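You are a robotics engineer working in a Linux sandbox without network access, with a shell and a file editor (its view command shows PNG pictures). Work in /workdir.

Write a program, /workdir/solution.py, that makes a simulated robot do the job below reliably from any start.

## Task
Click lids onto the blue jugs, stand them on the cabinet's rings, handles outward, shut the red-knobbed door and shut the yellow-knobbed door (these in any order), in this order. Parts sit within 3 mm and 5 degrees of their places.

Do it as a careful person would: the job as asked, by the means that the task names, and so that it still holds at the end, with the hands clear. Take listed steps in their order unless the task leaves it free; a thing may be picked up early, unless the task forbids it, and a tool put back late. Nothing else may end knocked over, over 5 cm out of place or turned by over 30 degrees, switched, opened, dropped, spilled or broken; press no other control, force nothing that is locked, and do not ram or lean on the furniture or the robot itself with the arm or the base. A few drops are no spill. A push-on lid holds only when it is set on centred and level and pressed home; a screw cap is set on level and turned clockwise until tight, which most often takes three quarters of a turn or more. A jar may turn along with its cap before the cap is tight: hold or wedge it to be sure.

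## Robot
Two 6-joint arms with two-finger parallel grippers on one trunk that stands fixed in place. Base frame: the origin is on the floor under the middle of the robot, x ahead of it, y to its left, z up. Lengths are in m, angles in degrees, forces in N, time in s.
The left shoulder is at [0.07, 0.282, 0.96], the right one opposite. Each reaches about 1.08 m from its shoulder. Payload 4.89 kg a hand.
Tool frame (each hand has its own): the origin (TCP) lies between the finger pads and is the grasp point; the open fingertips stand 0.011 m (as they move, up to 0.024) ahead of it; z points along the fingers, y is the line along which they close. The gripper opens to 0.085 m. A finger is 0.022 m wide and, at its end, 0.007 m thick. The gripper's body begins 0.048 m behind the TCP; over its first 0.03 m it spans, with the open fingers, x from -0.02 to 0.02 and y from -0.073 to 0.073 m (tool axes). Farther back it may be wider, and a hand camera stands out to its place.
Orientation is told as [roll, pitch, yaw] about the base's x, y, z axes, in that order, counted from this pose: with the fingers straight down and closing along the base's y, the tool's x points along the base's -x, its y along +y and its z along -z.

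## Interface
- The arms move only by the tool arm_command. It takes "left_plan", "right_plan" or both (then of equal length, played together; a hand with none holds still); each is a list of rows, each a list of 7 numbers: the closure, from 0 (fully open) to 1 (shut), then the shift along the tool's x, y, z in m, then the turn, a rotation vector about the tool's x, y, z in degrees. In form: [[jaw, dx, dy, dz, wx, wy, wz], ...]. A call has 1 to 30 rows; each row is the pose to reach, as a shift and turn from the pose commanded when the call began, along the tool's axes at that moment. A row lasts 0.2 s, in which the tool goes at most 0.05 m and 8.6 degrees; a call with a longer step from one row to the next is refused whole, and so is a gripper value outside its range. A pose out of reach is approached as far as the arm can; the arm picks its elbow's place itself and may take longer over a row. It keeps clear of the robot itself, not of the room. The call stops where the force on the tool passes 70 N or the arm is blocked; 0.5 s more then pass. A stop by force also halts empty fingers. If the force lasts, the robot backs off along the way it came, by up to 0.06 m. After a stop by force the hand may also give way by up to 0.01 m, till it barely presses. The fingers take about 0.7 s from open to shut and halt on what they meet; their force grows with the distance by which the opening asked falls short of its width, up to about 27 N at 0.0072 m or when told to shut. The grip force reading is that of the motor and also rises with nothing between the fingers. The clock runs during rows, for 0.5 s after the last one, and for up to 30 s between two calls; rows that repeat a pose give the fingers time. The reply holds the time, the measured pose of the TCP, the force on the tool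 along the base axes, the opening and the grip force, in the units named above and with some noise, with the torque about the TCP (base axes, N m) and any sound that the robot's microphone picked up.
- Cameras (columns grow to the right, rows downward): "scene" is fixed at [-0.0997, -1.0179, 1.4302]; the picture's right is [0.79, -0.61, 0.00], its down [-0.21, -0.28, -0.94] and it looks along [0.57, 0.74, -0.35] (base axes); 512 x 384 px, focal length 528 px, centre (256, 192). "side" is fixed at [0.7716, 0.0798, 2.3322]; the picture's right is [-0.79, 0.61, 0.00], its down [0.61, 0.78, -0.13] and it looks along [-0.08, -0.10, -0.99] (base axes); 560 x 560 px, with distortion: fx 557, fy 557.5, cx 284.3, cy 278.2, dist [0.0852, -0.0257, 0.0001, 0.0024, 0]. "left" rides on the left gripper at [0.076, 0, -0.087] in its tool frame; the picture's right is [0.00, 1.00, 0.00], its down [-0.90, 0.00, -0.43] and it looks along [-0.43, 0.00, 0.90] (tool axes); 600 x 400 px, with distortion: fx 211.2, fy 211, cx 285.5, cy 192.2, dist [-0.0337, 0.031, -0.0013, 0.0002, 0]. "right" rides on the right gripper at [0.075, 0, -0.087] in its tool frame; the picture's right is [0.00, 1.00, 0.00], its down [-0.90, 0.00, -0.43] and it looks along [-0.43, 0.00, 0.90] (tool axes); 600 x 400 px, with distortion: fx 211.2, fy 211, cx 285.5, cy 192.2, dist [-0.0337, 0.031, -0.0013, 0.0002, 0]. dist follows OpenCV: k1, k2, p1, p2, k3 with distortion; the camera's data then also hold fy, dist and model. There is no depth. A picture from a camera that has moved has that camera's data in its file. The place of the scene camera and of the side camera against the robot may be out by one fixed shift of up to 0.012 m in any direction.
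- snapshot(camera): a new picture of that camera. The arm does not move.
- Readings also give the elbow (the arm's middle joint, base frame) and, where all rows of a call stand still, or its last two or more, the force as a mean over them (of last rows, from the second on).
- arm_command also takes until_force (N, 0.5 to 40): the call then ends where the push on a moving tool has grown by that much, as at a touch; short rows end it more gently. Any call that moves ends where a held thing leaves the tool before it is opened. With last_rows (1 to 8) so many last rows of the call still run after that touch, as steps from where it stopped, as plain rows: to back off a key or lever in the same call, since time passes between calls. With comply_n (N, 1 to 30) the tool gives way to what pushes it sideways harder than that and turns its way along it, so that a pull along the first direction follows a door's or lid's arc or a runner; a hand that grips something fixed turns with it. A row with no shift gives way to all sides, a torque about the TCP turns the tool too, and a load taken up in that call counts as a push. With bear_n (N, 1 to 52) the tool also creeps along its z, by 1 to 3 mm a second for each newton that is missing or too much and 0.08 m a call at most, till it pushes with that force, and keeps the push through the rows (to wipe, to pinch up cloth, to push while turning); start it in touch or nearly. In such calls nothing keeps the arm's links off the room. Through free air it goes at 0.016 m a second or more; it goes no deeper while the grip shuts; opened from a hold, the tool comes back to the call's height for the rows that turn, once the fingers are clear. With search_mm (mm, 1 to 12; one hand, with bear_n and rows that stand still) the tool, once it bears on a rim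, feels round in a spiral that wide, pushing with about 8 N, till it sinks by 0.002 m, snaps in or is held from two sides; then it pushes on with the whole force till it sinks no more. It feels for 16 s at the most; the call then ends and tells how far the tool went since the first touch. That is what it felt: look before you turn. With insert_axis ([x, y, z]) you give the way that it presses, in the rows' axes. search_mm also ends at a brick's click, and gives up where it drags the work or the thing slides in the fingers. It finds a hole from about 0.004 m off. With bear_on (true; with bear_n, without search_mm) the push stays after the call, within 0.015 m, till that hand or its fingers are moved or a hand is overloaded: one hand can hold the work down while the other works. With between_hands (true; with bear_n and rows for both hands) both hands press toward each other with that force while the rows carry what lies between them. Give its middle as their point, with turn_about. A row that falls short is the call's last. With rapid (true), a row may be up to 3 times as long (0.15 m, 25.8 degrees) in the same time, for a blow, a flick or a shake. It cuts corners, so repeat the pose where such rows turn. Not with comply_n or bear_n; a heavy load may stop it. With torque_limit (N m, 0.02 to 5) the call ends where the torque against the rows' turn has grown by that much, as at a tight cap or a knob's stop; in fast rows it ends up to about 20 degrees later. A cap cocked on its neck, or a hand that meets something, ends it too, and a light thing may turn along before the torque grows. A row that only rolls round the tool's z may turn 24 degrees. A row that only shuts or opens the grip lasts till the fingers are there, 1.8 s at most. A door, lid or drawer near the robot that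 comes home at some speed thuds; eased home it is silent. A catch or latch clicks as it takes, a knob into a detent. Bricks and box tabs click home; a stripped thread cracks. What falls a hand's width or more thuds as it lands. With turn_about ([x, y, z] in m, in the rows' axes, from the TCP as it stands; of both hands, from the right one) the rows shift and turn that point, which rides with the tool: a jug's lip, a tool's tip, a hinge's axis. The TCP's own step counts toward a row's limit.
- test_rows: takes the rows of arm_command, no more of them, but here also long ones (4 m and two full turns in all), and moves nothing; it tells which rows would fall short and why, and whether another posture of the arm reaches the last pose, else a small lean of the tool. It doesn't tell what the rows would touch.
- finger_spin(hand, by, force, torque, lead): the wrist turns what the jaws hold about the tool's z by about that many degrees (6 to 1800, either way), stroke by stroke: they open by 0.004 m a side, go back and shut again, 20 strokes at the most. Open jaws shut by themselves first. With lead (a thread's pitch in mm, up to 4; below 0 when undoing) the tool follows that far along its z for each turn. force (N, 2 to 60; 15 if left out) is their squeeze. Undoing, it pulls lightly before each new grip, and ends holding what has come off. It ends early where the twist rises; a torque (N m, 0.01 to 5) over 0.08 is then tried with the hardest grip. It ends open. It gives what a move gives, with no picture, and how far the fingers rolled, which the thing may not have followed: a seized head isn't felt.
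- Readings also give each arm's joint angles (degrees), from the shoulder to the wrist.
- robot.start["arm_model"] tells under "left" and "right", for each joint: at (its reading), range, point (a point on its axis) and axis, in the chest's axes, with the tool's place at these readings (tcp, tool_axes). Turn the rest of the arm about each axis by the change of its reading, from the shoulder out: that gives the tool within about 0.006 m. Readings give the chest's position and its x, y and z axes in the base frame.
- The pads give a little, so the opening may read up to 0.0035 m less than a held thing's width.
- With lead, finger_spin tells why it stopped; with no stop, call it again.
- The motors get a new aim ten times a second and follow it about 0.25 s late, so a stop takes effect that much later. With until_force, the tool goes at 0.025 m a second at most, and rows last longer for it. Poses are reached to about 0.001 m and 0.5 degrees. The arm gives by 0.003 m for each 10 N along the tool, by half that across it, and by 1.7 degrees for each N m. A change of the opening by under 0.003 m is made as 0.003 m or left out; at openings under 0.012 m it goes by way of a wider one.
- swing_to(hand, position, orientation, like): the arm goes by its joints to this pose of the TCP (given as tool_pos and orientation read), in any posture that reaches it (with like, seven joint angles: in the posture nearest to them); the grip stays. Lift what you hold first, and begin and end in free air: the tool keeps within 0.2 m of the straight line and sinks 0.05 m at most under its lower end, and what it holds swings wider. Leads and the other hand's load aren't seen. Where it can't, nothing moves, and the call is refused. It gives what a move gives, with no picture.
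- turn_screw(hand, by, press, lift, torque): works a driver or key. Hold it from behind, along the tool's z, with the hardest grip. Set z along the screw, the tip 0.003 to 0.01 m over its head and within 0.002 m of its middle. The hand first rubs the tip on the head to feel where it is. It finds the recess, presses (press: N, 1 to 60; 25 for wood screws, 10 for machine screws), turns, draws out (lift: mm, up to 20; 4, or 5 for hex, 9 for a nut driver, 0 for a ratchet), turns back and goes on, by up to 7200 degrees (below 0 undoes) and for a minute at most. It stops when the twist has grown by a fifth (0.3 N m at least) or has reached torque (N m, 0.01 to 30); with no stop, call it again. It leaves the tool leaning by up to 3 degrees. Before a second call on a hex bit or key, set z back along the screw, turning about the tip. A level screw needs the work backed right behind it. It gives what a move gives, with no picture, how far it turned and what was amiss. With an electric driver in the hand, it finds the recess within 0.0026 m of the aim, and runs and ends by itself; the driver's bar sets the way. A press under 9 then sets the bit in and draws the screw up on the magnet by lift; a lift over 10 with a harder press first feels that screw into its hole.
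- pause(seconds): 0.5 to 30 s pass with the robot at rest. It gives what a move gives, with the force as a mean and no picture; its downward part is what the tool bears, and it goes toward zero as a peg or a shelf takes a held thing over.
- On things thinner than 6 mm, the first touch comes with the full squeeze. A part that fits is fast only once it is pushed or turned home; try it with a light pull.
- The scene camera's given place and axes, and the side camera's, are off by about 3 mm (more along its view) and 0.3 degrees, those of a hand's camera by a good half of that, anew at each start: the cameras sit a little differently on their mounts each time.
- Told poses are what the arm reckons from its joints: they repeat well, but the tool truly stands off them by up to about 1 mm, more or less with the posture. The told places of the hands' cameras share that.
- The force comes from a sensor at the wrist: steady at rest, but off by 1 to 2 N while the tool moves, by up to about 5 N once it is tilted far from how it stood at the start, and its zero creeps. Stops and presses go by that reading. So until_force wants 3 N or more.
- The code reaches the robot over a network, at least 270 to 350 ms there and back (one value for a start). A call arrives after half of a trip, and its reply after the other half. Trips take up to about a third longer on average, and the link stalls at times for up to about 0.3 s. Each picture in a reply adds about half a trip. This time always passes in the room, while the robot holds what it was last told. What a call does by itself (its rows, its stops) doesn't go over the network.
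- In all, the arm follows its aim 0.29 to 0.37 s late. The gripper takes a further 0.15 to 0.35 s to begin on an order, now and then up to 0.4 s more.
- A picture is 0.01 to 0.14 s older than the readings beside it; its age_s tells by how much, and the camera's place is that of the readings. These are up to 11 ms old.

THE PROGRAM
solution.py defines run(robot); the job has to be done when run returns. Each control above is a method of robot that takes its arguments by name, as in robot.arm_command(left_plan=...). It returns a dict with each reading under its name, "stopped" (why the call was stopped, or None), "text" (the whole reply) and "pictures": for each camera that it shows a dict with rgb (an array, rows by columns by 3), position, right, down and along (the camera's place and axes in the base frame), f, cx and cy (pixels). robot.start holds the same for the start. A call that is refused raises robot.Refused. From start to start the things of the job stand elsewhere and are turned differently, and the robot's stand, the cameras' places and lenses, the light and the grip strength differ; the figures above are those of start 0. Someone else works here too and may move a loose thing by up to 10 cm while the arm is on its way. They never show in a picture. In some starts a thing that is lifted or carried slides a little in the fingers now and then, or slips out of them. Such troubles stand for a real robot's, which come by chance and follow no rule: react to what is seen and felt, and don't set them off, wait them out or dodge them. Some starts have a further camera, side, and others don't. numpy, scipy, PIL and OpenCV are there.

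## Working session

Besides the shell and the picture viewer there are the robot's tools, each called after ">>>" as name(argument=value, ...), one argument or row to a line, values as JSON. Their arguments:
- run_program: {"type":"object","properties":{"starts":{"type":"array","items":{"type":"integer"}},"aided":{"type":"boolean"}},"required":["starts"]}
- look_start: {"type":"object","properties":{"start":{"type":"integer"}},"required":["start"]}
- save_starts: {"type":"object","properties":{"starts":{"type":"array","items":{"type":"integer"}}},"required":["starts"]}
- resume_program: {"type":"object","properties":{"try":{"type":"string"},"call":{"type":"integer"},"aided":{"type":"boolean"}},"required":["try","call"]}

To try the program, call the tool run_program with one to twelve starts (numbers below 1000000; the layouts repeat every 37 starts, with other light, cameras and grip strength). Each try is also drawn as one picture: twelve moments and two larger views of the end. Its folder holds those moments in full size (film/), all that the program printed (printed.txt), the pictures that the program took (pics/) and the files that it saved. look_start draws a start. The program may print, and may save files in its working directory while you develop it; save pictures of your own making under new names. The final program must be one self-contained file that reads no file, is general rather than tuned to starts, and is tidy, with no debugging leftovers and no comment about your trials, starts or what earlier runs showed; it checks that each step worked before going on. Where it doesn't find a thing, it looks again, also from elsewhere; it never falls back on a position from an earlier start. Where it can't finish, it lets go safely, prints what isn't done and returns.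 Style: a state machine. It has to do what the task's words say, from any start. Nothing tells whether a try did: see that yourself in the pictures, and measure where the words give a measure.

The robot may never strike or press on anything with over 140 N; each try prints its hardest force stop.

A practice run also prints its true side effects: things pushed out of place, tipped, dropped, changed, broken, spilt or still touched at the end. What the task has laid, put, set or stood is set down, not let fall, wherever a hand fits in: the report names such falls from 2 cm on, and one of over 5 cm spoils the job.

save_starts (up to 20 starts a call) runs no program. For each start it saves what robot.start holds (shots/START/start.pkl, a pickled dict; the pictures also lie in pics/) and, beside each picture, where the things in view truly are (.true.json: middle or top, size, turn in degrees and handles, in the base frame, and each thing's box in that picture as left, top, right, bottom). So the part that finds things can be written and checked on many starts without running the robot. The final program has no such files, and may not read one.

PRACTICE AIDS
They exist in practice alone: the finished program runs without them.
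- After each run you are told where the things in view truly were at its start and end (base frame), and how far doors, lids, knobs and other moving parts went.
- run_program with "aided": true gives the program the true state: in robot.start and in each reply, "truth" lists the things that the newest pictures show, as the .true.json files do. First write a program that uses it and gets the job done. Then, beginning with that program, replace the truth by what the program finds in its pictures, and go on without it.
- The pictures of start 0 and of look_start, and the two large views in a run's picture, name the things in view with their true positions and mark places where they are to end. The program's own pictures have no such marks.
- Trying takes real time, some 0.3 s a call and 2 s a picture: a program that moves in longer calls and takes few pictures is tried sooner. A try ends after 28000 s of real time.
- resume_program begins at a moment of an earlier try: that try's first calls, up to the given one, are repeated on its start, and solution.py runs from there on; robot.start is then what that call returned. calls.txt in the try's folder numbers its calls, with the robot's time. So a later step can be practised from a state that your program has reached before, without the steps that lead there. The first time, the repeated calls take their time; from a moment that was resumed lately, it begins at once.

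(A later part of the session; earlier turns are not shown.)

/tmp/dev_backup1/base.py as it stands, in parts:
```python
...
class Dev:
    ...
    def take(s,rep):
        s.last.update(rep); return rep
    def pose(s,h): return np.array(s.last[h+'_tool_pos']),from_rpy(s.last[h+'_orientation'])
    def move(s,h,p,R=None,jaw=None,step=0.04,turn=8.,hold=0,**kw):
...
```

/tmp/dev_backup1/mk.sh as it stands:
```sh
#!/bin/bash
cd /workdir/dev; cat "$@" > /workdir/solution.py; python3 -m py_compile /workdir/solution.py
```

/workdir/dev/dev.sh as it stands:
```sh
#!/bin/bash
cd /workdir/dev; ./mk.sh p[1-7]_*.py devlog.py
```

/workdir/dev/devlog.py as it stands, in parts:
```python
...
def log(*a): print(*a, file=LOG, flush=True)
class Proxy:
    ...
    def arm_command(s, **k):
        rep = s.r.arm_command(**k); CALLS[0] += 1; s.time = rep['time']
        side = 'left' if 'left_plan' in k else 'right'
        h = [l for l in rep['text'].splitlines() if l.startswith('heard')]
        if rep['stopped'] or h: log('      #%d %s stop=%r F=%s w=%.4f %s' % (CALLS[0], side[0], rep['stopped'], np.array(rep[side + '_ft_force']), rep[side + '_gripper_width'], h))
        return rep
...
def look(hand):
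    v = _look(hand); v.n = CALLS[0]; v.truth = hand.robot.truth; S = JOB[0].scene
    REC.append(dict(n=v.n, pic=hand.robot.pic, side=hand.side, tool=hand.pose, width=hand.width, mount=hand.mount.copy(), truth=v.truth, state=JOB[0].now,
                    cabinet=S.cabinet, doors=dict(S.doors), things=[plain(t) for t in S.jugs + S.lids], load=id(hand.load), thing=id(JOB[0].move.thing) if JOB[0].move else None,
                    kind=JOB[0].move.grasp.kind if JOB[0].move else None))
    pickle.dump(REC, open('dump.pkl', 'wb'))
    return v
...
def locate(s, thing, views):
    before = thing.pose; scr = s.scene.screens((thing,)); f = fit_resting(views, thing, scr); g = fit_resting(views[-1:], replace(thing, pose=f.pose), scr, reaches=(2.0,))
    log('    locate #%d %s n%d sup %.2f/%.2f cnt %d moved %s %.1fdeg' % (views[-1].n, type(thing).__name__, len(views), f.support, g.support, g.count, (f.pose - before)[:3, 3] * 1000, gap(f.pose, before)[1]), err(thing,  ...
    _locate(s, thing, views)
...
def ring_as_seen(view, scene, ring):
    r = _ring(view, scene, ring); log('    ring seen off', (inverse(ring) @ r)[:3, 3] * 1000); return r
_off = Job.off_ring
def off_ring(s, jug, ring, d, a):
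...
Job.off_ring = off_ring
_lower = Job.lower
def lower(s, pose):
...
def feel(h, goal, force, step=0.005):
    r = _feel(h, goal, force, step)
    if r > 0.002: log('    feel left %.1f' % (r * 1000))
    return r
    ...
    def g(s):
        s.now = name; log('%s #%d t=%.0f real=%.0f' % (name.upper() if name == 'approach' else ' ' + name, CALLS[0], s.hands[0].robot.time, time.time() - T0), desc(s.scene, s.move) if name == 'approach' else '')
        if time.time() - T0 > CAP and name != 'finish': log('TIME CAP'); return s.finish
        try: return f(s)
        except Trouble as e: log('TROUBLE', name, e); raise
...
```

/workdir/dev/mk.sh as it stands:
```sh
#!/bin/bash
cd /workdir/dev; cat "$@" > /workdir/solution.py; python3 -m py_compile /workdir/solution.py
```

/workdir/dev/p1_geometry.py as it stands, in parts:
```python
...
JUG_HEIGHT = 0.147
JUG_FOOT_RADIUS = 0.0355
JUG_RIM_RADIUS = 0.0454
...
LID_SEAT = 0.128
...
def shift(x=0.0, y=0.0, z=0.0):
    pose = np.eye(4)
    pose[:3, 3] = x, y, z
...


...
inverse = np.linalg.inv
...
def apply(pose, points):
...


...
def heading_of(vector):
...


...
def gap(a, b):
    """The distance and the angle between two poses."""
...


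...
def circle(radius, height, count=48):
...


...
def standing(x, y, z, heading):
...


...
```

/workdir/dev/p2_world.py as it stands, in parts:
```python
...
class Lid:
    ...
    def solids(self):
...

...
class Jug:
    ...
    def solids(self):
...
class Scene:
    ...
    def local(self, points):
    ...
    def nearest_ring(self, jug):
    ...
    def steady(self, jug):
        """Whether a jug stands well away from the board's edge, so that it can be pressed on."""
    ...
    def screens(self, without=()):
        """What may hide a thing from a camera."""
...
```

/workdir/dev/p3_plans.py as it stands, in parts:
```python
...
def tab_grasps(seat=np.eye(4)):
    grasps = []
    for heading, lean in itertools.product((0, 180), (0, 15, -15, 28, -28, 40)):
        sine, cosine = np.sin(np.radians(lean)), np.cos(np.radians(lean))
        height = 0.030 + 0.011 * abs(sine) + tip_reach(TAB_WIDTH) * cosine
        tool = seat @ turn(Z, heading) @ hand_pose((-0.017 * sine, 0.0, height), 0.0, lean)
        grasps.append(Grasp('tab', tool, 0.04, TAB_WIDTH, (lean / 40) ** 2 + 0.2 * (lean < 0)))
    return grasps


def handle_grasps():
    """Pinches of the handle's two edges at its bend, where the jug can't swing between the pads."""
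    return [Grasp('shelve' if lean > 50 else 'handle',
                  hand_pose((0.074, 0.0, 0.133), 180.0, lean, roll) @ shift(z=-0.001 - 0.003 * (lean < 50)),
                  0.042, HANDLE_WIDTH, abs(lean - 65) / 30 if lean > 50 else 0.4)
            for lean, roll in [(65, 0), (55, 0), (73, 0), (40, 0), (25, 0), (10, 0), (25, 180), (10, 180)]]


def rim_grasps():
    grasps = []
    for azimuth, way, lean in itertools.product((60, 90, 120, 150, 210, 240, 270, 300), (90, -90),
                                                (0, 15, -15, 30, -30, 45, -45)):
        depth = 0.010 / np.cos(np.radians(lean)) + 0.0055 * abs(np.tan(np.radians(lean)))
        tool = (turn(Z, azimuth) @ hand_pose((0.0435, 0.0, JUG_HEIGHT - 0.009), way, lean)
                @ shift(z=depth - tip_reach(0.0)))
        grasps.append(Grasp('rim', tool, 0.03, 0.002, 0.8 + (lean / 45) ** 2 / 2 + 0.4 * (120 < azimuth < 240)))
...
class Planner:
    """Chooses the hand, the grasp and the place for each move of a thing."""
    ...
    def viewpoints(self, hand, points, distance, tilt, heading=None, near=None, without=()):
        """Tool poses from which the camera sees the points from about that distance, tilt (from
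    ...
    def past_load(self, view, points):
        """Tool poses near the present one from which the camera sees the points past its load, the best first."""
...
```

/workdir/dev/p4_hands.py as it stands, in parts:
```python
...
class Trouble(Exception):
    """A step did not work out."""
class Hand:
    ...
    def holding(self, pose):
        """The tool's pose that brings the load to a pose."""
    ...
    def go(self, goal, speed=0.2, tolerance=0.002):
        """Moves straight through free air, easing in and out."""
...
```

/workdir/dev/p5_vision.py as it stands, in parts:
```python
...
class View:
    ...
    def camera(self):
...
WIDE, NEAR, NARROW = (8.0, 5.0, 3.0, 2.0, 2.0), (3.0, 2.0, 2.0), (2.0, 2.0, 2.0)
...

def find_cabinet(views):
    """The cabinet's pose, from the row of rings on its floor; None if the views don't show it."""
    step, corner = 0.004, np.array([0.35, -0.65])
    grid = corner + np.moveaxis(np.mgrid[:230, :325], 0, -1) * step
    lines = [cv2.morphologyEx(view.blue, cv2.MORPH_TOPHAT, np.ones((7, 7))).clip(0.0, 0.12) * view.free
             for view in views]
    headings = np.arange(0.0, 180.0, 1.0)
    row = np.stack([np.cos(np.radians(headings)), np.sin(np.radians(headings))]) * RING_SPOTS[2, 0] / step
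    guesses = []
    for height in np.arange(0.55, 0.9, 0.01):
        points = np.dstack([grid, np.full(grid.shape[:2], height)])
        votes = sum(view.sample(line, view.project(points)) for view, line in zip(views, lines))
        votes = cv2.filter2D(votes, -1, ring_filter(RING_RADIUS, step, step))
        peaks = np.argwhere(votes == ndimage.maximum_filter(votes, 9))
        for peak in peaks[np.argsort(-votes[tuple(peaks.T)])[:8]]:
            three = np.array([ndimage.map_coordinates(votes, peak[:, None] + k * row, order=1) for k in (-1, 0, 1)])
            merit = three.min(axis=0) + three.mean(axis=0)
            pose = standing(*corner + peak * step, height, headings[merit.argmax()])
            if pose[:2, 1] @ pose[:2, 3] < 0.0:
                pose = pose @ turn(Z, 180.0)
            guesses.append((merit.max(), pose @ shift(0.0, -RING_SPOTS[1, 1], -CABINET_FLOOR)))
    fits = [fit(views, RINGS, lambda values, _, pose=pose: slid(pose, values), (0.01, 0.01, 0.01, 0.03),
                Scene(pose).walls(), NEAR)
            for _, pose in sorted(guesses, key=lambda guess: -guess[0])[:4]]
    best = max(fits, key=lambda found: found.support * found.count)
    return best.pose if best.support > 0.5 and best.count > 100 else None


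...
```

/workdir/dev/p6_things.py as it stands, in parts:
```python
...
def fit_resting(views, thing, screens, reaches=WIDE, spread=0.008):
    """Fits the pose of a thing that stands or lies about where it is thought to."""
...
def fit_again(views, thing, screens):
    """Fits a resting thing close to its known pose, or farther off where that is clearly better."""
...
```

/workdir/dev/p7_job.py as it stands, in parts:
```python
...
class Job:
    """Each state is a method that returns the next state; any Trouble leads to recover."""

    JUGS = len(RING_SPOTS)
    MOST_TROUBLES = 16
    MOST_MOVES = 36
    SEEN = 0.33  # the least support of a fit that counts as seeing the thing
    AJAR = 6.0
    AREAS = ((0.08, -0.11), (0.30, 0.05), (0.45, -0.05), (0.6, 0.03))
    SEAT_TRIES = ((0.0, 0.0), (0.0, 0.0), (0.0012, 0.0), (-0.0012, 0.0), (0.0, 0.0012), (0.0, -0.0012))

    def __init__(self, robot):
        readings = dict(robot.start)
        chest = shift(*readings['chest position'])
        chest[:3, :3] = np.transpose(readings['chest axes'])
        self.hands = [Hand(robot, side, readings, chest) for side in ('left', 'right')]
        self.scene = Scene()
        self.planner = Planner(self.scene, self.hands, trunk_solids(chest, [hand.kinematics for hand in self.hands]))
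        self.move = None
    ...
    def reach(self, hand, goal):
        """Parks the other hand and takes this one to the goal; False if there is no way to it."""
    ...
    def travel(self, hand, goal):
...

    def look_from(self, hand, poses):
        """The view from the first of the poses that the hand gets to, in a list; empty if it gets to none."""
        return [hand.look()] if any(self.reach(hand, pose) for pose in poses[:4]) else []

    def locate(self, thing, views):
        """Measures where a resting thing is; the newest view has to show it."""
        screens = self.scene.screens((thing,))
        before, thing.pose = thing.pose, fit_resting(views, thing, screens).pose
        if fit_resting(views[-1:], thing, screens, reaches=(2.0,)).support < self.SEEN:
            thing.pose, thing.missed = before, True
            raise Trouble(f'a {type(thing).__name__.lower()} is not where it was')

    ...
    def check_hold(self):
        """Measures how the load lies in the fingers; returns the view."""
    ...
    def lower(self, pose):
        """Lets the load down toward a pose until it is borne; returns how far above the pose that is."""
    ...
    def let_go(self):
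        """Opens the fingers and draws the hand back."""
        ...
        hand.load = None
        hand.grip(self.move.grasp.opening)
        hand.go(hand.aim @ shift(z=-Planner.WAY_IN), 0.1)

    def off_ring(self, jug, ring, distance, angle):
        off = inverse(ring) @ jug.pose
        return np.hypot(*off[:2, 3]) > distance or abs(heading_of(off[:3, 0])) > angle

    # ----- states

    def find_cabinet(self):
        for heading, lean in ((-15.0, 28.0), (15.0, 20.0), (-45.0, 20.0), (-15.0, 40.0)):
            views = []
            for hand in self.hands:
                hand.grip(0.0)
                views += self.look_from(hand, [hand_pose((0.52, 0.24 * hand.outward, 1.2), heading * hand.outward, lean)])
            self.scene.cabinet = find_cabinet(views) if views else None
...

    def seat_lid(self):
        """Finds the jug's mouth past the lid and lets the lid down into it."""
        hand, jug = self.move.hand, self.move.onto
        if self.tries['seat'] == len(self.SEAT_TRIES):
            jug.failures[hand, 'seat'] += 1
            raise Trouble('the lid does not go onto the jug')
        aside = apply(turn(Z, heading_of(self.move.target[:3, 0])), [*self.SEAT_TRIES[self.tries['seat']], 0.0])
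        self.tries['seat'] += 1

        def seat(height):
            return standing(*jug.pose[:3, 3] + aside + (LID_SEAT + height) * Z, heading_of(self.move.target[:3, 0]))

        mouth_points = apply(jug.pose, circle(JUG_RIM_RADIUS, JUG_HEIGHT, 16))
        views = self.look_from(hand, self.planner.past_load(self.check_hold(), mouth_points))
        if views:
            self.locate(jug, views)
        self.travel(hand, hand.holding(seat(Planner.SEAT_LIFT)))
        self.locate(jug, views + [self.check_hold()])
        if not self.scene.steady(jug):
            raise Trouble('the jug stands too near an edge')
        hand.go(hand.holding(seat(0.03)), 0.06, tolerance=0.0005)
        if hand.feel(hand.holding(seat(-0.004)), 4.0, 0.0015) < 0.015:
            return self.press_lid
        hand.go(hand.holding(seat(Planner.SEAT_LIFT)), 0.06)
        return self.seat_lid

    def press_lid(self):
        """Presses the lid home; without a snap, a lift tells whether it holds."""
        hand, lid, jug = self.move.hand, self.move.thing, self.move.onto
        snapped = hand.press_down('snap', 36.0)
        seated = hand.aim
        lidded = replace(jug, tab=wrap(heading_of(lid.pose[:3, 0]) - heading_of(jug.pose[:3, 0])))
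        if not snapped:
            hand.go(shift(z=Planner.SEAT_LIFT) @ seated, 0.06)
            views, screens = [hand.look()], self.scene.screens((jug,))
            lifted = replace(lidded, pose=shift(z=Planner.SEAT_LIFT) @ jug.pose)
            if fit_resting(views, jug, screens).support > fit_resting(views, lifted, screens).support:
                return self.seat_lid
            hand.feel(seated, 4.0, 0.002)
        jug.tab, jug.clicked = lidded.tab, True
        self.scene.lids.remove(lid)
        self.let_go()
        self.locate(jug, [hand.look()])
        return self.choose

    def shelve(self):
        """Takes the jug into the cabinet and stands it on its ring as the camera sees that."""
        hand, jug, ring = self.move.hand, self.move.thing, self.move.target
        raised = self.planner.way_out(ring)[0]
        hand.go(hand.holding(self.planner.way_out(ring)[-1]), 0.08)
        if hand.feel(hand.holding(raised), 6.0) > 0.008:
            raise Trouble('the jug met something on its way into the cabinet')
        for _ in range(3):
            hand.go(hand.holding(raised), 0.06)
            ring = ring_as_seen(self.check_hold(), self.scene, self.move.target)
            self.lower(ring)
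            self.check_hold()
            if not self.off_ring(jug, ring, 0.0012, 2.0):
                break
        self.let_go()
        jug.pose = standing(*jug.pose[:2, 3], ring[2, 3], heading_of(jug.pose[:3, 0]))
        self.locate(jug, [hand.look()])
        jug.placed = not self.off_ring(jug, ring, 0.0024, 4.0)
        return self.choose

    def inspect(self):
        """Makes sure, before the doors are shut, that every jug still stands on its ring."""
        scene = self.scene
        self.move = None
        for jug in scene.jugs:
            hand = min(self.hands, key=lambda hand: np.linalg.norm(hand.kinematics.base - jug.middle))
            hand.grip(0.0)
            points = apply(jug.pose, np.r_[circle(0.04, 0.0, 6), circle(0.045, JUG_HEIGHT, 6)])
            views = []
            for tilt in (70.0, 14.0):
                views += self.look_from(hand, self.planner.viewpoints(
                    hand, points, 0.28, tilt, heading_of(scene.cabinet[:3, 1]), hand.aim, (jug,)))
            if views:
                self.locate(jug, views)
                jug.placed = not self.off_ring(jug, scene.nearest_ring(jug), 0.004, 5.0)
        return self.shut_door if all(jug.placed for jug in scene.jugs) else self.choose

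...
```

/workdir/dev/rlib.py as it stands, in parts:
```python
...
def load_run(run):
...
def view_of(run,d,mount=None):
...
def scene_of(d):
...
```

```bash
cd /workdir/dev; cat > exp4.py <<'E'
def run(robot):
    import io, contextlib
    D=Dev(robot); h='right' if robot.start['right_gripper_width']>0.008 else 'left'; D.jaw[h]=1.0
    p0,R0=D.pose(h); p0=p0-[0,0,0.006]
    def q(f,*a,**k):
        with contextlib.redirect_stdout(io.StringIO()): return f(*a,**k)
    for r,n in ((0.0035,6),(0.0015,6)):
        for a in range(n):
            d=r*np.array([np.cos(a*2*np.pi/n),np.sin(a*2*np.pi/n),0])
            rep=q(D.move,h,p0+d,R0,step=0.008,hold=3); t0=np.array(rep[h+'_ft_torque']); f0=np.array(rep[h+'_ft_force'])
            rep=q(D.move,h,p0+d-[0,0,0.010],R0,step=0.0015,until_force=4.0); t1=np.array(rep[h+'_ft_torque'])-t0; f1=np.array(rep[h+'_ft_force'])-f0
            z=D.pose(h)[0][2]-p0[2]; st=rep['stopped']
            rep=D.take(robot.arm_command(**{h+'_plan':[[1,0,0,0,0,0,0]]*2})); t2=np.array(rep[h+'_ft_torque'])-t0; f2=np.array(rep[h+'_ft_force'])-f0
            print('off',(d[:2]*1000).round(1),st,'z %.1f'%(z*1000),'F',f1.round(1),'T',t1.round(3),'| F',f2.round(1),'T',t2.round(3),'side %.0f'%np.degrees(np.arctan2(t2[0],-t2[1])))
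            q(D.move,h,p0+d,R0,step=0.008)
    d=np.array([-0.002,0,0])
    D.move(h,p0+d,R0,step=0.008,hold=2); D.move(h,p0+d-[0,0,0.010],R0,step=0.0015,until_force=4.0)
    R=D.pose(h)[1]
    rep=D.take(robot.arm_command(**{h+'_plan':[[1,0,0,0,0,0,0]]*3},bear_n=6,search_mm=4,insert_axis=(R.T@[0,0,-1]).tolist()))
    print(rep['text']); print((D.pose(h)[0]-p0)*1000)
E
./mk.sh base.py exp4.py
```

```text
(no output)
```

>>> resume_program(
  try="010_start13",
  call=94,
  aided=true,
)

```text
start 13: the program ran to its end; ended at 310 s after 51 calls; force stops 0; side effects: blue jug lid is still touched; picture: runs/011_start13/film.png
truly, at the start (base frame, m): small blue jug middle [0.62, 0.31, 0.796], turned 96.0 degrees; small blue jug middle [0.345, 0.31, 0.744], turned -112.0 degrees; small blue jug middle [1.055, -0.258, 0.796], turned -163.0 degrees; blue lid middle [0.645, 0.023, 0.745], turned -75.0 degrees; blue lid middle [0.733, -0.066, 0.745], turned -35.0 degrees; blue lid middle [0.822, -0.154, 0.745], turned 5.0 degrees; red-knobbed door middle [0.597, 0.115, 0.851], turned to 112.0 degrees (shut 0.0, open 120.0); yellow-knobbed door middle [0.914, -0.202, 0.851], turned to 112.0 degrees (shut 0.0, open 120.0); jug cabinet middle [0.871, 0.072, 0.849], turned -45.0 degrees
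truly, at the end (base frame, m): small blue jug middle [0.619, 0.31, 0.796], turned 96.0 degrees; small blue jug middle [0.345, 0.31, 0.744], turned -112.0 degrees; small blue jug middle [1.057, -0.258, 0.796], turned -164.0 degrees; blue lid middle [0.601, 0.308, 0.873], turned -72.0 degrees; blue lid middle [1.056, -0.276, 0.892], turned -70.0 degrees; blue lid middle [0.822, -0.154, 0.745], turned 5.0 degrees; red-knobbed door middle [0.597, 0.115, 0.851], turned to 112.0 degrees (shut 0.0, open 120.0); yellow-knobbed door middle [0.914, -0.202, 0.851], turned to 112.0 degrees (shut 0.0, open 120.0); jug cabinet middle [0.871, 0.072, 0.849], turned -45.0 degrees; pine board middle [0.81, 0.011, 0.722], turned -45.0 degrees
truly, parts that move: red-knobbed door turns from 0 (shut) to 120 (open) degrees: 112 at the start, 112 to 112 on the way, 112 at the end; yellow-knobbed door turns from 0 (shut) to 120 (open) degrees: 112 at the start, 112 to 112 on the way, 112 at the end; teal gift box left front ear turns from 90 (shut) to 0 (open) degrees: 0 at the start, 0 to 0 on the way, 0 at the end; teal gift box left outer wall turns from 90 (shut) to 0 (open) degrees: 0 at the start, 0 to 0 on the way, 0 at the end; teal gift box left wall top turns from 90 (shut) to 0 (open) degrees: 0 at the start, 0 to 0 on the way, 0 at the end; teal gift box left inner wall turns from 90 (shut) to 0 (open) degrees: 0 at the start, 0 to 0 on the way, 0 at the end; teal gift box front wall turns from 90 (shut) to 0 (open) degrees: 0 at the start, 0 to 0 on the way, 0 at the end; teal gift box right front ear turns from 90 (shut) to 0 (open) degrees: 0 at the start, 0 to 0 on the way, 0 at the end
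side -153
off [1.5 0. ] None z -9.3 F [0.5 0.1 0. ] T [0.   0.06 0.03] | F [0.5 0.1 0. ] T [-0.01  0.06  0.01] side -171
off [0.8 1.3] None z -10.0 F [0.4 0.5 0.6] T [-0.06  0.08 -0.01] | F [0.8 0.6 0.7] T [-0.08  0.15 -0.01] side -152
off [-0.7  1.3] None z -10.1 F [-0.4 -0.4  0.5] T [ 0.05 -0.02  0.01] | F [-0.7 -0.5  0.8] T [ 0.05 -0.02  0.01] side 68
off [-1.5  0. ] stopped in row 7 (right hand): the force on the tool changed by as much as was asked; the commanded pose now lies on the row's line, as far along as the tool got z -3.9 F [0.1 0.2 1.5] T [-0.08  0.04  0.01] | F [0.1 0.4 0.8] T [-0.06  0.03  0.  ] side -117
off [-0.8 -1.3] stopped in row 6 (right hand): the force on the tool changed by as much as was asked; the commanded pose now lies on the row's line, as far along as the tool got z -4.2 F [-0.3  0.3  1.3] T [-0.07 -0.02 -0.02] | F [-0.3  0.5  1.1] T [-0.1  -0.02 -0.03] side -79
off [ 0.8 -1.3] stopped in row 7 (right hand): the force on the tool changed by as much as was asked; the commanded pose now lies on the row's line, as far along as the tool got z -4.3 F [-0.2  0.6  0.8] T [-0.07 -0.03 -0.02] | F [-0.3  0.3  0.5] T [-0.02 -0.05  0.01] side -22
move right t=290.4 at [ 1.0478 -0.2787  0.9299] err [0.2 0.8 0.4] 0.20 F [2.4, 0.9, -1.0] w 0.0118  
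move right t=292.5 at [ 1.0476 -0.28    0.9255] err [ 0.  -0.5  6. ] 0.10 F [2.1, 1.0, 1.0] w 0.0118 stopped in row 6 (right hand): the force on the tool changed by as much as was asked; the commanded pose now lies on the row's line, as far along as the tool got 
time: 310.1
left_tool_pos: [0.42, 0.5603, 1.1999]
left_orientation: [0.0, 0.0, 15.0]
left_ft_force: [-0.5, 0.2, 0.1]
left_mean force: [-0.3, 0.28, 0.25]
left_ft_torque: [-0.04, -0.05, 0.01]
left_gripper_width: 0.0
left_grip_force: 30.4
left_joint angles: [-41.6, -16.7, 0.0, 95.7, 79.0, 90.0, -26.6]
left_elbow: [-0.0269, 0.3341, 1.367]
right_tool_pos: [1.0462, -0.2803, 0.9251]
right_orientation: [-0.2, -28.4, 19.8]
right_ft_force: [1.9, 1.3, 5.5]
right_mean force: [1.74, 0.72, 5.74]
right_ft_torque: [-0.13, 0.35, 0.0]
right_gripper_width: 0.0118
right_grip_force: 37.5
right_joint angles: [-2.1, 67.7, 0.0, 26.5, 120.9, 80.0, -19.5]
right_elbow: [0.4529, -0.4279, 1.121]
right joints allow a turn about the tool's z of: [190.0, -150.0]
the right tool went since the first touch: [-0.0012, -0.0007, -0.0003]
chest position: [-0.0003, 0.0001, 0.9599]
chest axes: [[1.0, 0.0, 0.0002], [0.0, 1.0, -0.0001], [-0.0002, 0.0001, 1.0]]
[-3.4 -0.8 -4.4]
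```

```bash
cd /workdir; head -14 runs/011_start13/printed.txt | sed 's/stopped in row.*tool got/TOUCH/'
```

```text
off [3.5 0. ] TOUCH z -4.2 F [-0.1 -0.6  1.1] T [0.06 0.01 0.05] | F [ 0.4 -0.8  0.8] T [0.06 0.02 0.03] side 108
off [1.8 3. ] TOUCH z -4.1 F [-0.1  0.2  1. ] T [ 0.   -0.01 -0.03] | F [0.1 0.  0.7] T [ 0.    0.03 -0.02] side 180
off [-1.7  3. ] TOUCH z -3.7 F [0.  0.1 1.1] T [-0.01  0.02 -0.01] | F [-0.1 -0.1  0.8] T [0.01 0.   0.01] side 90
off [-3.5  0. ] TOUCH z -3.7 F [0.4 0.3 0.2] T [-0.07  0.03  0.  ] | F [0.2 0.4 0.5] T [-0.08  0.03 -0.01] side -111
off [-1.8 -3. ] TOUCH z -4.0 F [-0.6 -0.3  1.5] T [ 0.02 -0.02  0.02] | F [-0.6 -0.3  1.5] T [0.03 0.   0.02] side 90
off [ 1.8 -3. ] TOUCH z -3.9 F [-0.4 -0.1  1. ] T [0.03 0.01 0.02] | F [0.  0.1 0.4] T [-0.02  0.04  0.  ] side -153
off [1.5 0. ] None z -9.3 F [0.5 0.1 0. ] T [0.   0.06 0.03] | F [0.5 0.1 0. ] T [-0.01  0.06  0.01] side -171
off [0.8 1.3] None z -10.0 F [0.4 0.5 0.6] T [-0.06  0.08 -0.01] | F [0.8 0.6 0.7] T [-0.08  0.15 -0.01] side -152
off [-0.7  1.3] None z -10.1 F [-0.4 -0.4  0.5] T [ 0.05 -0.02  0.01] | F [-0.7 -0.5  0.8] T [ 0.05 -0.02  0.01] side 68
off [-1.5  0. ] TOUCH z -3.9 F [0.1 0.2 1.5] T [-0.08  0.04  0.01] | F [0.1 0.4 0.8] T [-0.06  0.03  0.  ] side -117
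off [-0.8 -1.3] TOUCH z -4.2 F [-0.3  0.3  1.3] T [-0.07 -0.02 -0.02] | F [-0.3  0.5  1.1] T [-0.1  -0.02 -0.03] side -79
off [ 0.8 -1.3] TOUCH z -4.3 F [-0.2  0.6  0.8] T [-0.07 -0.03 -0.02] | F [-0.3  0.3  0.5] T [-0.02 -0.05  0.01] side -22
move right t=290.4 at [ 1.0478 -0.2787  0.9299] err [0.2 0.8 0.4] 0.20 F [2.4, 0.9, -1.0] w 0.0118  
move right t=292.5 at [ 1.0476 -0.28    0.9255] err [ 0.  -0.5  6. ] 0.10 F [2.1, 1.0, 1.0] w 0.0118 TOUCH 
```

```bash
cd /workdir/dev; cat > q.py <<'E'
from rlib import *
R=[];rng=np.random.default_rng(0)
for run in sys.argv[1:]:
    D=load_run(run)
    for n,d in D.items():
        if n>420 or d['state'] in('find_cabinet','survey'): continue
        v=view_of(run,d); S,th=scene_of(d)
        for t in S.jugs+S.lids:
            dist=np.linalg.norm(t.middle-v.camera[:3,3])
            if t is th or dist>0.55: continue
            scr=S.screens((t,)); f=fit_resting([v],t,scr,NEAR)
            if f.count<30: continue
            a=rng.uniform(0,6.28); g=fit_resting([v],replace(t,pose=shift(0.06*np.cos(a),0.06*np.sin(a))@t.pose),scr,NEAR)
            R.append((dist,f.count,f.support,g.count,g.support))
            if f.support<0.3: print(run,n,d['state'],type(t).__name__,S.local(t.middle),'d%.2f n%d s%.2f'%(dist,f.count,f.support))
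R=np.array(R); print(len(R),np.percentile(R[:,2],[1,5,10,50]),np.percentile(R[R[:,3]>30,4],[50,75,90,95]))
E
time python3 q.py 010_start2 010_start13 | tail -30
```

```text
124 [0.55 0.58 0.64 0.8 ] [0.12 0.14 0.18 0.21]
real	0m20.660s
user	0m19.775s
sys	0m0.284s
```

```bash
cd /workdir/dev; python3 - <<'E'
s=open('p7_job.py').read()
s=s.replace("""    SEAT_TRIES = ((0.0, 0.0), (0.0, 0.0), (0.0012, 0.0), (-0.0012, 0.0), (0.0, 0.0012), (0.0, -0.0012))
""","""    SEAT_OFFSETS = np.r_[np.zeros((1, 3)), circle(0.0016, 0.0, 6)[[0, 3, 1, 4, 2, 5]]]
""")
s=s.replace('''    def look_from(self, hand, poses):
        """The view from the first of the poses that the hand gets to, in a list; empty if it gets to none."""
        return [hand.look()] if any(self.reach(hand, pose) for pose in poses[:4]) else []
''','''    def look(self, hand):
        """A new view, in which the things that are not being handled have to be where they were."""
        view = hand.look()
        handled = () if self.move is None else (self.move.thing, self.move.onto)
        arms = [solid for other in self.hands if other is not hand for solid in other.kinematics.solids(other.pose)]
        for thing in self.scene.jugs + self.scene.lids:
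            if thing not in handled and np.linalg.norm(thing.middle - view.camera[:3, 3]) < 0.5:
                found = fit_resting([view], thing, self.scene.screens((thing,)) + arms, NEAR)
                if found.count > 50 and found.support < self.GONE:
                    thing.missed = True
                    raise Trouble(f'a {type(thing).__name__.lower()} nearby has left its place')
        return view

    def look_from(self, hand, poses):
        """The view from the first of the poses that the hand gets to, in a list; empty if it gets to none."""
        return [self.look(hand)] if any(self.reach(hand, pose) for pose in poses[:4]) else []
''')
s=s.replace("    AJAR = 6.0\n","    GONE = 0.25\n    AJAR = 6.0\n")
s=s.replace("thing.pose, fit_resting(views, thing, screens).pose","thing.pose, fit_again(views, thing, screens).pose").replace("screens, reaches=(2.0,)).support","screens, NARROW).support")
a=s.index("    def locate"); s=s[:a]+s[a:].replace("hand.look()","self.look(hand)")
a=s.index("    def seat_lid"); b=s.index("    def press_lid")
s=s[:a]+'''    def seat_lid(self):
        """Finds the jug's mouth past the lid and lets the lid down into it, a little aside where it meets the rim."""
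        hand, jug, heading = self.move.hand, self.move.onto, heading_of(self.move.target[:3, 0])
        self.tries['seat'] += 1
        if self.tries['seat'] > 3:
            jug.failures[hand, 'seat'] += 1
            raise Trouble('the lid does not go onto the jug')

        def over_seat(height, aside=(0.0, 0.0, 0.0)):
            return hand.holding(standing(*jug.pose[:3, 3] + (LID_SEAT + height) * Z, heading) @ shift(*aside))

        mouth_points = apply(jug.pose, circle(JUG_RIM_RADIUS, JUG_HEIGHT, 16))
        views = self.look_from(hand, self.planner.past_load(self.check_hold(), mouth_points))
        if views:
            self.locate(jug, views)
        self.travel(hand, over_seat(Planner.SEAT_LIFT))
        self.locate(jug, views + [self.check_hold()])
        if not self.scene.steady(jug):
            raise Trouble('the jug stands too near an edge')
        for aside in self.SEAT_OFFSETS:
            hand.go(over_seat(0.026, aside), 0.05, tolerance=0.0007)
            if hand.feel(over_seat(-0.004, aside), 4.0, 0.0015) < 0.015:
                return self.press_lid
        hand.go(over_seat(Planner.SEAT_LIFT), 0.06)
        return self.seat_lid

'''+s[b:]
a=s.index("        for _ in range(3):\n            hand.go(hand.holding(raised), 0.06)"); b=s.index("    def inspect")
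s=s[:a]+'''        height = 0.0
        for _ in range(3):
            hand.go(hand.holding(raised), 0.06)
            before = jug.pose
            view = self.check_hold()
            ring = ring_as_seen(view, self.scene, self.move.target)
            if gap(jug.pose, before)[0] < 0.0015:
                # It has not slipped, so the height of its touch tells where on the camera's ray its foot is.
                ray = apply(jug.pose, JUG_FOOT_RADIUS * X) - view.camera[:3, 3]
                hand.held = inverse(hand.pose) @ shift(*-height * ray / ray[2]) @ jug.pose
            height = self.lower(ring)
            if abs(height) < 0.0012:
                break
        self.let_go()
        jug.pose = ring
        self.locate(jug, [self.look(hand)])
        jug.failures['ring'] += 1
        jug.placed = self.on_ring(jug)
        return self.choose

'''+s[b:]
a=s.index("    def off_ring"); b=s.index("    # ----- states")
s=s[:a]+'''    def on_ring(self, jug):
        """Whether a jug is to be left as it stands: squarely on a ring, or near it after many tries."""
        off = inverse(self.scene.nearest_ring(jug)) @ jug.pose
        distance, angle = np.hypot(*off[:2, 3]), abs(heading_of(off[:3, 0]))
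        if distance < 0.004 and angle < 4.5:
            return True
        if jug.failures['ring'] < 3 or distance > 0.012 or angle > 15.0:
            return False
        print(f'A jug seems to stand {1000 * distance:.0f} mm and {angle:.0f} degrees off its place.')
        return True

'''+s[b:]
s=s.replace("jug.placed = not self.off_ring(jug, scene.nearest_ring(jug), 0.004, 5.0)","jug.placed = self.on_ring(jug)")
s=s.replace('''            for tilt in (70.0, 14.0):
                views += self.look_from(hand, self.planner.viewpoints(
                    hand, points, 0.28, tilt, heading_of(scene.cabinet[:3, 1]), hand.aim, (jug,)))
''','''            for distance, tilt in ((0.28, 70.0), (0.34, 14.0)):
                views += self.look_from(hand, self.planner.viewpoints(
                    hand, points, distance, tilt, heading_of(scene.cabinet[:3, 1]), hand.aim, (jug,)))
''')
open('p7_job.py','w').write(s)
s=open('devlog.py').read()
s=s.replace("f = fit_resting(views, thing, scr); g = fit_resting(views[-1:], replace(thing, pose=f.pose), scr, reaches=(2.0,))","f = fit_again(views, thing, scr); g = fit_resting(views[-1:], replace(thing, pose=f.pose), scr, NARROW)")
a=s.index("_off = Job.off_ring"); b=s.index("_lower =")
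s=s[:a]+'''_on = Job.on_ring
def on_ring(s, jug):
    o = inverse(s.scene.nearest_ring(jug)) @ jug.pose; r = _on(s, jug); log('    off ring', o[:3, 3] * 1000, '%.1fdeg' % heading_of(o[:3, 0]), r); return r
Job.on_ring = on_ring
_door = door_angle
def door_angle(views, scene, colour):
    r = _door(views, scene, colour); log('    door', colour, r, [t['now'] for t in (views[-1].truth or []) if colour in t['name'] and 'now' in t] if views else ''); return r
'''+s[b:]
open('devlog.py','w').write(s)
E
./dev.sh
```

```text
(no output)
```

>>> run_program(
  starts=[2,13],
  aided=true,
)

```text
start 2: the program ran to its end; ended at 750 s after 299 calls; force stops 0; side effects: none; picture: runs/012_start2/film.png
truly, at the start (base frame, m): small blue jug middle [0.592, 0.366, 0.796], turned 121.0 degrees; small blue jug middle [0.413, 0.25, 0.796], turned 150.0 degrees; small blue jug middle [0.977, -0.262, 0.796], turned -25.0 degrees; blue lid middle [0.542, 0.062, 0.745], turned 128.0 degrees; blue lid middle [0.663, 0.005, 0.745], turned -35.0 degrees; blue lid middle [0.751, -0.083, 0.745], turned 5.0 degrees; red-knobbed door middle [0.526, 0.186, 0.851], turned to 112.0 degrees (shut 0.0, open 120.0); yellow-knobbed door middle [0.843, -0.131, 0.851], turned to 112.0 degrees (shut 0.0, open 120.0); jug cabinet middle [0.8, 0.142, 0.849], turned -45.0 degrees; plastic cup middle [0.799, 0.488, 0.76], turned -55.0 degrees
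truly, at the end (base frame, m): small blue jug middle [0.8, 0.142, 0.806], turned -46.0 degrees; small blue jug middle [0.878, 0.062, 0.806], turned -45.0 degrees; small blue jug middle [0.72, 0.22, 0.806], turned -45.0 degrees; blue lid middle [0.813, 0.154, 0.883], turned -37.0 degrees; blue lid middle [0.733, 0.233, 0.883], turned -90.0 degrees; blue lid middle [0.89, 0.075, 0.883], turned 174.0 degrees; red-knobbed door middle [0.675, 0.146, 0.851], turned to 0.0 degrees (shut 0.0, open 120.0); yellow-knobbed door middle [0.804, 0.018, 0.851], turned to -0.0 degrees (shut 0.0, open 120.0)
truly, parts that move: red-knobbed door turns from 0 (shut) to 120 (open) degrees: 112 at the start, 0 to 112 on the way, 0 at the end; yellow-knobbed door turns from 0 (shut) to 120 (open) degrees: 112 at the start, 0 to 112 on the way, -0 at the end; left glass door turns from 0 (shut) to 95 (open) degrees: 0 at the start, 0 to 0 on the way, 0 at the end; teal gift box left front ear turns from 90 (shut) to 0 (open) degrees: 0 at the start, 0 to 0 on the way, 0 at the end; teal gift box left outer wall turns from 90 (shut) to 0 (open) degrees: 0 at the start, 0 to 0 on the way, 0 at the end; teal gift box left wall top turns from 90 (shut) to 0 (open) degrees: 0 at the start, 0 to 0 on the way, 0 at the end; teal gift box front wall turns from 90 (shut) to 0 (open) degrees: 0 at the start, 0 to 0 on the way, 0 at the end; teal gift box left inner wall turns from 90 (shut) to 0 (open) degrees: 0 at the start, 0 to 0 on the way, 0 at the end

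start 13: the program ran to its end; ended at 885 s after 371 calls; force stops 0; side effects: none; picture: runs/012_start13/film.png
truly, at the start (base frame, m): small blue jug middle [0.62, 0.31, 0.796], turned 96.0 degrees; small blue jug middle [0.345, 0.31, 0.744], turned -112.0 degrees; small blue jug middle [1.055, -0.258, 0.796], turned -163.0 degrees; blue lid middle [0.645, 0.023, 0.745], turned -75.0 degrees; blue lid middle [0.733, -0.066, 0.745], turned -35.0 degrees; blue lid middle [0.822, -0.154, 0.745], turned 5.0 degrees; red-knobbed door middle [0.597, 0.115, 0.851], turned to 112.0 degrees (shut 0.0, open 120.0); yellow-knobbed door middle [0.914, -0.202, 0.851], turned to 112.0 degrees (shut 0.0, open 120.0); jug cabinet middle [0.871, 0.072, 0.849], turned -45.0 degrees
truly, at the end (base frame, m): small blue jug middle [0.869, 0.071, 0.806], turned -45.0 degrees; small blue jug middle [0.949, -0.008, 0.806], turned -46.0 degrees; small blue jug middle [0.789, 0.149, 0.806], turned -45.0 degrees; blue lid middle [0.882, 0.083, 0.883], turned 149.0 degrees; blue lid middle [0.802, 0.161, 0.883], turned 49.0 degrees; blue lid middle [0.961, 0.004, 0.883], turned 49.0 degrees; red-knobbed door middle [0.746, 0.076, 0.851], turned to 0.0 degrees (shut 0.0, open 120.0); yellow-knobbed door middle [0.874, -0.053, 0.851], turned to -0.0 degrees (shut 0.0, open 120.0)
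truly, parts that move: red-knobbed door turns from 0 (shut) to 120 (open) degrees: 112 at the start, 0 to 112 on the way, 0 at the end; yellow-knobbed door turns from 0 (shut) to 120 (open) degrees: 112 at the start, 0 to 112 on the way, -0 at the end; teal gift box left front ear turns from 90 (shut) to 0 (open) degrees: 0 at the start, 0 to 0 on the way, 0 at the end; teal gift box left outer wall turns from 90 (shut) to 0 (open) degrees: 0 at the start, 0 to 0 on the way, 0 at the end; teal gift box left wall top turns from 90 (shut) to 0 (open) degrees: 0 at the start, 0 to 0 on the way, 0 at the end; teal gift box left inner wall turns from 90 (shut) to 0 (open) degrees: 0 at the start, 0 to 0 on the way, 0 at the end; teal gift box front wall turns from 90 (shut) to 0 (open) degrees: 0 at the start, 0 to 0 on the way, 0 at the end; teal gift box back wall turns from 90 (shut) to 0 (open) degrees: 0 at the start, 0 to 0 on the way, 0 at the end
```

```bash
cd /workdir; ls runs/012_start2; cat runs/012_start2/printed.txt; sed -n '/APPROACH.*shelve/,$p' runs/012_start2/log.txt | cut -c1-170
```

```text
calls.txt
dump.pkl
film
film.png
log.txt
pics
printed.txt
solution.py
APPROACH #160 t=385 real=326 right Jug shelve 65>65 (-0.11,-0.08)>(0.00,0.09)  c2.0
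    locate #167 Jug n1 sup 0.92/0.92 cnt 205 moved [-0.5 -1.4  0. ] 0.0deg err [-0.2 -1.5 -0.7] [-0.2 -1.4 -0.2] dyaw -0 tilt 0/0
    locate #170 Jug n2 sup 0.82/0.74 cnt 161 moved [ 0. -0.  0.] 0.0deg err [-0.2 -1.6 -0.7] [-0.2 -1.5 -0.2] dyaw -0 tilt 0/0
 take #171 t=412 real=340 
    locate #173 Jug n1 sup 0.68/0.68 cnt 141 moved [-0.2  0.8  0. ] 0.0deg err [-0.3 -0.8 -0.7] [-0.4 -0.7 -0.2] dyaw -0 tilt 0/0
    held #176 Jug sup 0.64 cnt 151 w 0.0232 moved [-0.1  0.5  0.4] 0.4deg err [-0.2 -1.3  0.1] [-0.4 -1.2  0.7] dyaw -0 tilt 0/0
 carry #176 t=420 real=345 
    held #178 Jug sup 0.69 cnt 149 w 0.0232 moved [-0.4  0.2 -0.2] 0.7deg err [-0.9 -0.5  0.2] [-0.5 -0.7 -0.4] dyaw 1 tilt 0/0
 shelve #178 t=424 real=349 
    held #183 Jug sup 0.76 cnt 150 w 0.0232 moved [-0.7 -0.1 -0.3] 0.2deg err [-0.7  0.4  0.1] [-0.5 -0.6 -0.8] dyaw 0 tilt 0/0
    ring seen off [-0.8 -0.4  0.2]
      #187 r stop="stopped in row 13 (right hand): the force on the tool changed by as much as was asked; the commanded pose now lies on the row's line, as far along as t
    feel left 7.3
    lowered to 0.7
    locate #190 Jug n1 sup 0.81/0.81 cnt 159 moved [2.6 1.1 0. ] 0.0deg err [ 1.3  1.2 -1. ] [ 1.3  0.5 -0.5] dyaw 1 tilt 0/0
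    off ring [-3.4  0.7  0.2] 0.0deg True
 choose #190 t=450 real=370 
APPROACH #190 t=450 real=375 left Jug shelve 55>55 (-0.34,-0.14)>(0.11,0.09)  c3.9
    locate #194 Jug n1 sup 0.81/0.81 cnt 208 moved [-1.  -0.7  0. ] 0.2deg err [ 0.2  1.3 -0.7] [ 0.2  1.  -0.2] dyaw 0 tilt 0/0
    locate #198 Jug n2 sup 0.80/0.81 cnt 141 moved [-0.2  0.   0. ] 0.1deg err [ 0.   1.3 -0.7] [ 0.2  1.  -0.2] dyaw -0 tilt 0/0
 take #199 t=480 real=389 
    locate #201 Jug n1 sup 0.79/0.79 cnt 108 moved [-0.4 -0.9  0. ] 0.0deg err [-0.4  0.4 -0.7] [-0.3  0.  -0.2] dyaw -0 tilt 0/0
    held #204 Jug sup 0.82 cnt 126 w 0.0228 moved [ 0.4 -0.5  0.3] 0.3deg err [-0.4  0.8 -0.2] [0.5 0.6 0.3] dyaw 0 tilt 0/0
 carry #204 t=488 real=395 
    held #209 Jug sup 0.55 cnt 125 w 0.0228 moved [-1.3 -0.4 -1.7] 0.2deg err [-1.1 -0.4 -0.6] [-0.9 -0.2 -2. ] dyaw -0 tilt 1/0
 shelve #209 t=508 real=417 
    held #214 Jug sup 0.71 cnt 127 w 0.0228 moved [-2.5 -2.4  0.8] 1.4deg err [-2.  -1.2  0.7] [-1.6 -0.5  0.8] dyaw -0 tilt 1/2
    ring seen off [-0.4 -0.5  0.2]
      #216 l stop="stopped in row 13 (left hand): the force on the tool changed by as much as was asked; the commanded pose now lies on the row's line, as far along as th
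    feel left 8.4
    lowered to 1.8
    held #218 Jug sup 0.78 cnt 126 w 0.0228 moved [ 0.1 -0.4  0.2] 0.1deg err [-1.3 -0.7  1.3] [-1.3 -1.2  1.1] dyaw -0 tilt 1/0
    ring seen off [-0.8 -0.5  0.2]
      #220 l stop="stopped in row 14 (left hand): the force on the tool changed by as much as was asked; the commanded pose now lies on the row's line, as far along as th
    feel left 6.8
    lowered to -0.4
    locate #223 Jug n1 sup 0.75/0.75 cnt 143 moved [0.7 1.  0. ] 0.0deg err [ 0.7  1.5 -1. ] [ 0.7  1.8 -0.5] dyaw -0 tilt 0/0
    off ring [-2.  -0.7  0.2] 0.0deg True
 choose #223 t=538 real=445 
APPROACH #223 t=538 real=448 right Jug shelve 55>55 (0.40,-0.07)>(-0.11,0.09)  c3.8
    locate #229 Jug n1 sup 0.75/0.75 cnt 193 moved [ 0.6 -0.8  0. ] 0.6deg err [-1.1 -1.3 -0.7] [-1.3 -0.5 -0.2] dyaw 0 tilt 0/0
    locate #231 Jug n2 sup 0.74/0.81 cnt 142 moved [0.3 0.  0. ] 0.3deg err [-0.9 -1.2 -0.7] [-1.2 -0.3 -0.2] dyaw -0 tilt 0/0
 take #232 t=565 real=459 
    locate #234 Jug n1 sup 0.70/0.70 cnt 133 moved [0.6 0.4 0. ] 0.0deg err [-0.2 -0.8 -0.7] [-0.6  0.  -0.2] dyaw -0 tilt 0/0
    held #237 Jug sup 0.77 cnt 138 w 0.0228 moved [0.4 0.  0.9] 0.1deg err [-0.7 -1.2  0.9] [-1.2 -1.3  0.5] dyaw -0 tilt 0/0
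 carry #237 t=572 real=467 
    held #241 Jug sup 0.56 cnt 139 w 0.0228 moved [-0.5  0.1 -0.3] 0.2deg err [-1.1 -0.1  1.4] [-0.7 -0.   0.1] dyaw 0 tilt 1/0
 shelve #241 t=588 real=480 
    held #246 Jug sup 0.73 cnt 142 w 0.0228 moved [-5.9 -6.  -3.6] 3.6deg err [-1.7 -0.4  1.1] [-1.3 -0.4 -0.3] dyaw 0 tilt 5/4
    ring seen off [-0.6  0.5  0.1]
      #249 r stop="stopped in row 13 (right hand): the force on the tool changed by as much as was asked; the commanded pose now lies on the row's line, as far along as t
    feel left 7.4
    lowered to 1.3
    held #251 Jug sup 0.76 cnt 140 w 0.0228 moved [0.2 0.3 0.3] 0.0deg err [-1.7 -0.3  0.4] [-1.7  0.2  0.3] dyaw -0 tilt 1/0
    ring seen off [-0.6  0.4  0.1]
      #254 r stop="stopped in row 13 (right hand): the force on the tool changed by as much as was asked; the commanded pose now lies on the row's line, as far along as t
    feel left 6.4
    lowered to -0.5
    locate #257 Jug n1 sup 0.79/0.80 cnt 146 moved [2.4 1.7 0. ] 0.0deg err [ 2.1  2.9 -1.1] [ 2.1  2.2 -0.6] dyaw -0 tilt 0/0
    off ring [-3.4  0.9  0.1] -0.0deg True
 choose #257 t=622 real=511 
 inspect #257 t=622 real=511 
    locate #266 Jug n2 sup 0.69/0.67 cnt 125 moved [ 0.4 -0.5  0. ] 0.0deg err [ 1.  1. -1.] [ 1.1  1.2 -0.5] dyaw -0 tilt 0/0
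    off ring [-1.9 -0.1  0.2] 0.0deg True
    locate #271 Jug n2 sup 0.75/0.81 cnt 165 moved [-1.6 -2.1  0. ] 1.3deg err [-0.7 -0.6 -1. ] [-1.6 -0.4 -0.5] dyaw -0 tilt 0/0
    off ring [-0.7  1.   0.2] -1.2deg True
    locate #277 Jug n2 sup 0.71/0.75 cnt 169 moved [-2.4 -3.1  0. ] 0.6deg err [-0.5 -0.1 -1.1] [-0.9 -0.4 -0.6] dyaw -1 tilt 0/0
    off ring [0.5 1.4 0.1] -0.6deg True
 shut_door #277 t=667 real=541 
      #282 r stop=None F=[ 0.7 -0.3 -0.6] w=0.0000 ['heard: click']
      #283 r stop="stopped in row 6 (right hand): the force on the tool changed by as much as was asked; the commanded pose now lies on the row's line, as far along as th
    feel left 10.3
    door red 0.0 [-0.0]
    door yellow None [112.0]
 shut_door #287 t=708 real=574 
      #291 r stop=None F=[ 0.   0.3 -0.7] w=0.0000 ['heard: click']
      #292 r stop="stopped in row 6 (right hand): the force on the tool changed by as much as was asked; the commanded pose now lies on the row's line, as far along as th
    feel left 9.9
    door red 0.0 [0.0]
    door yellow 0.0 [-0.0]
 shut_door #296 t=740 real=605 
 finish #296 t=740 real=605 
END {'move': 7, 'seat': 1} real=612
```

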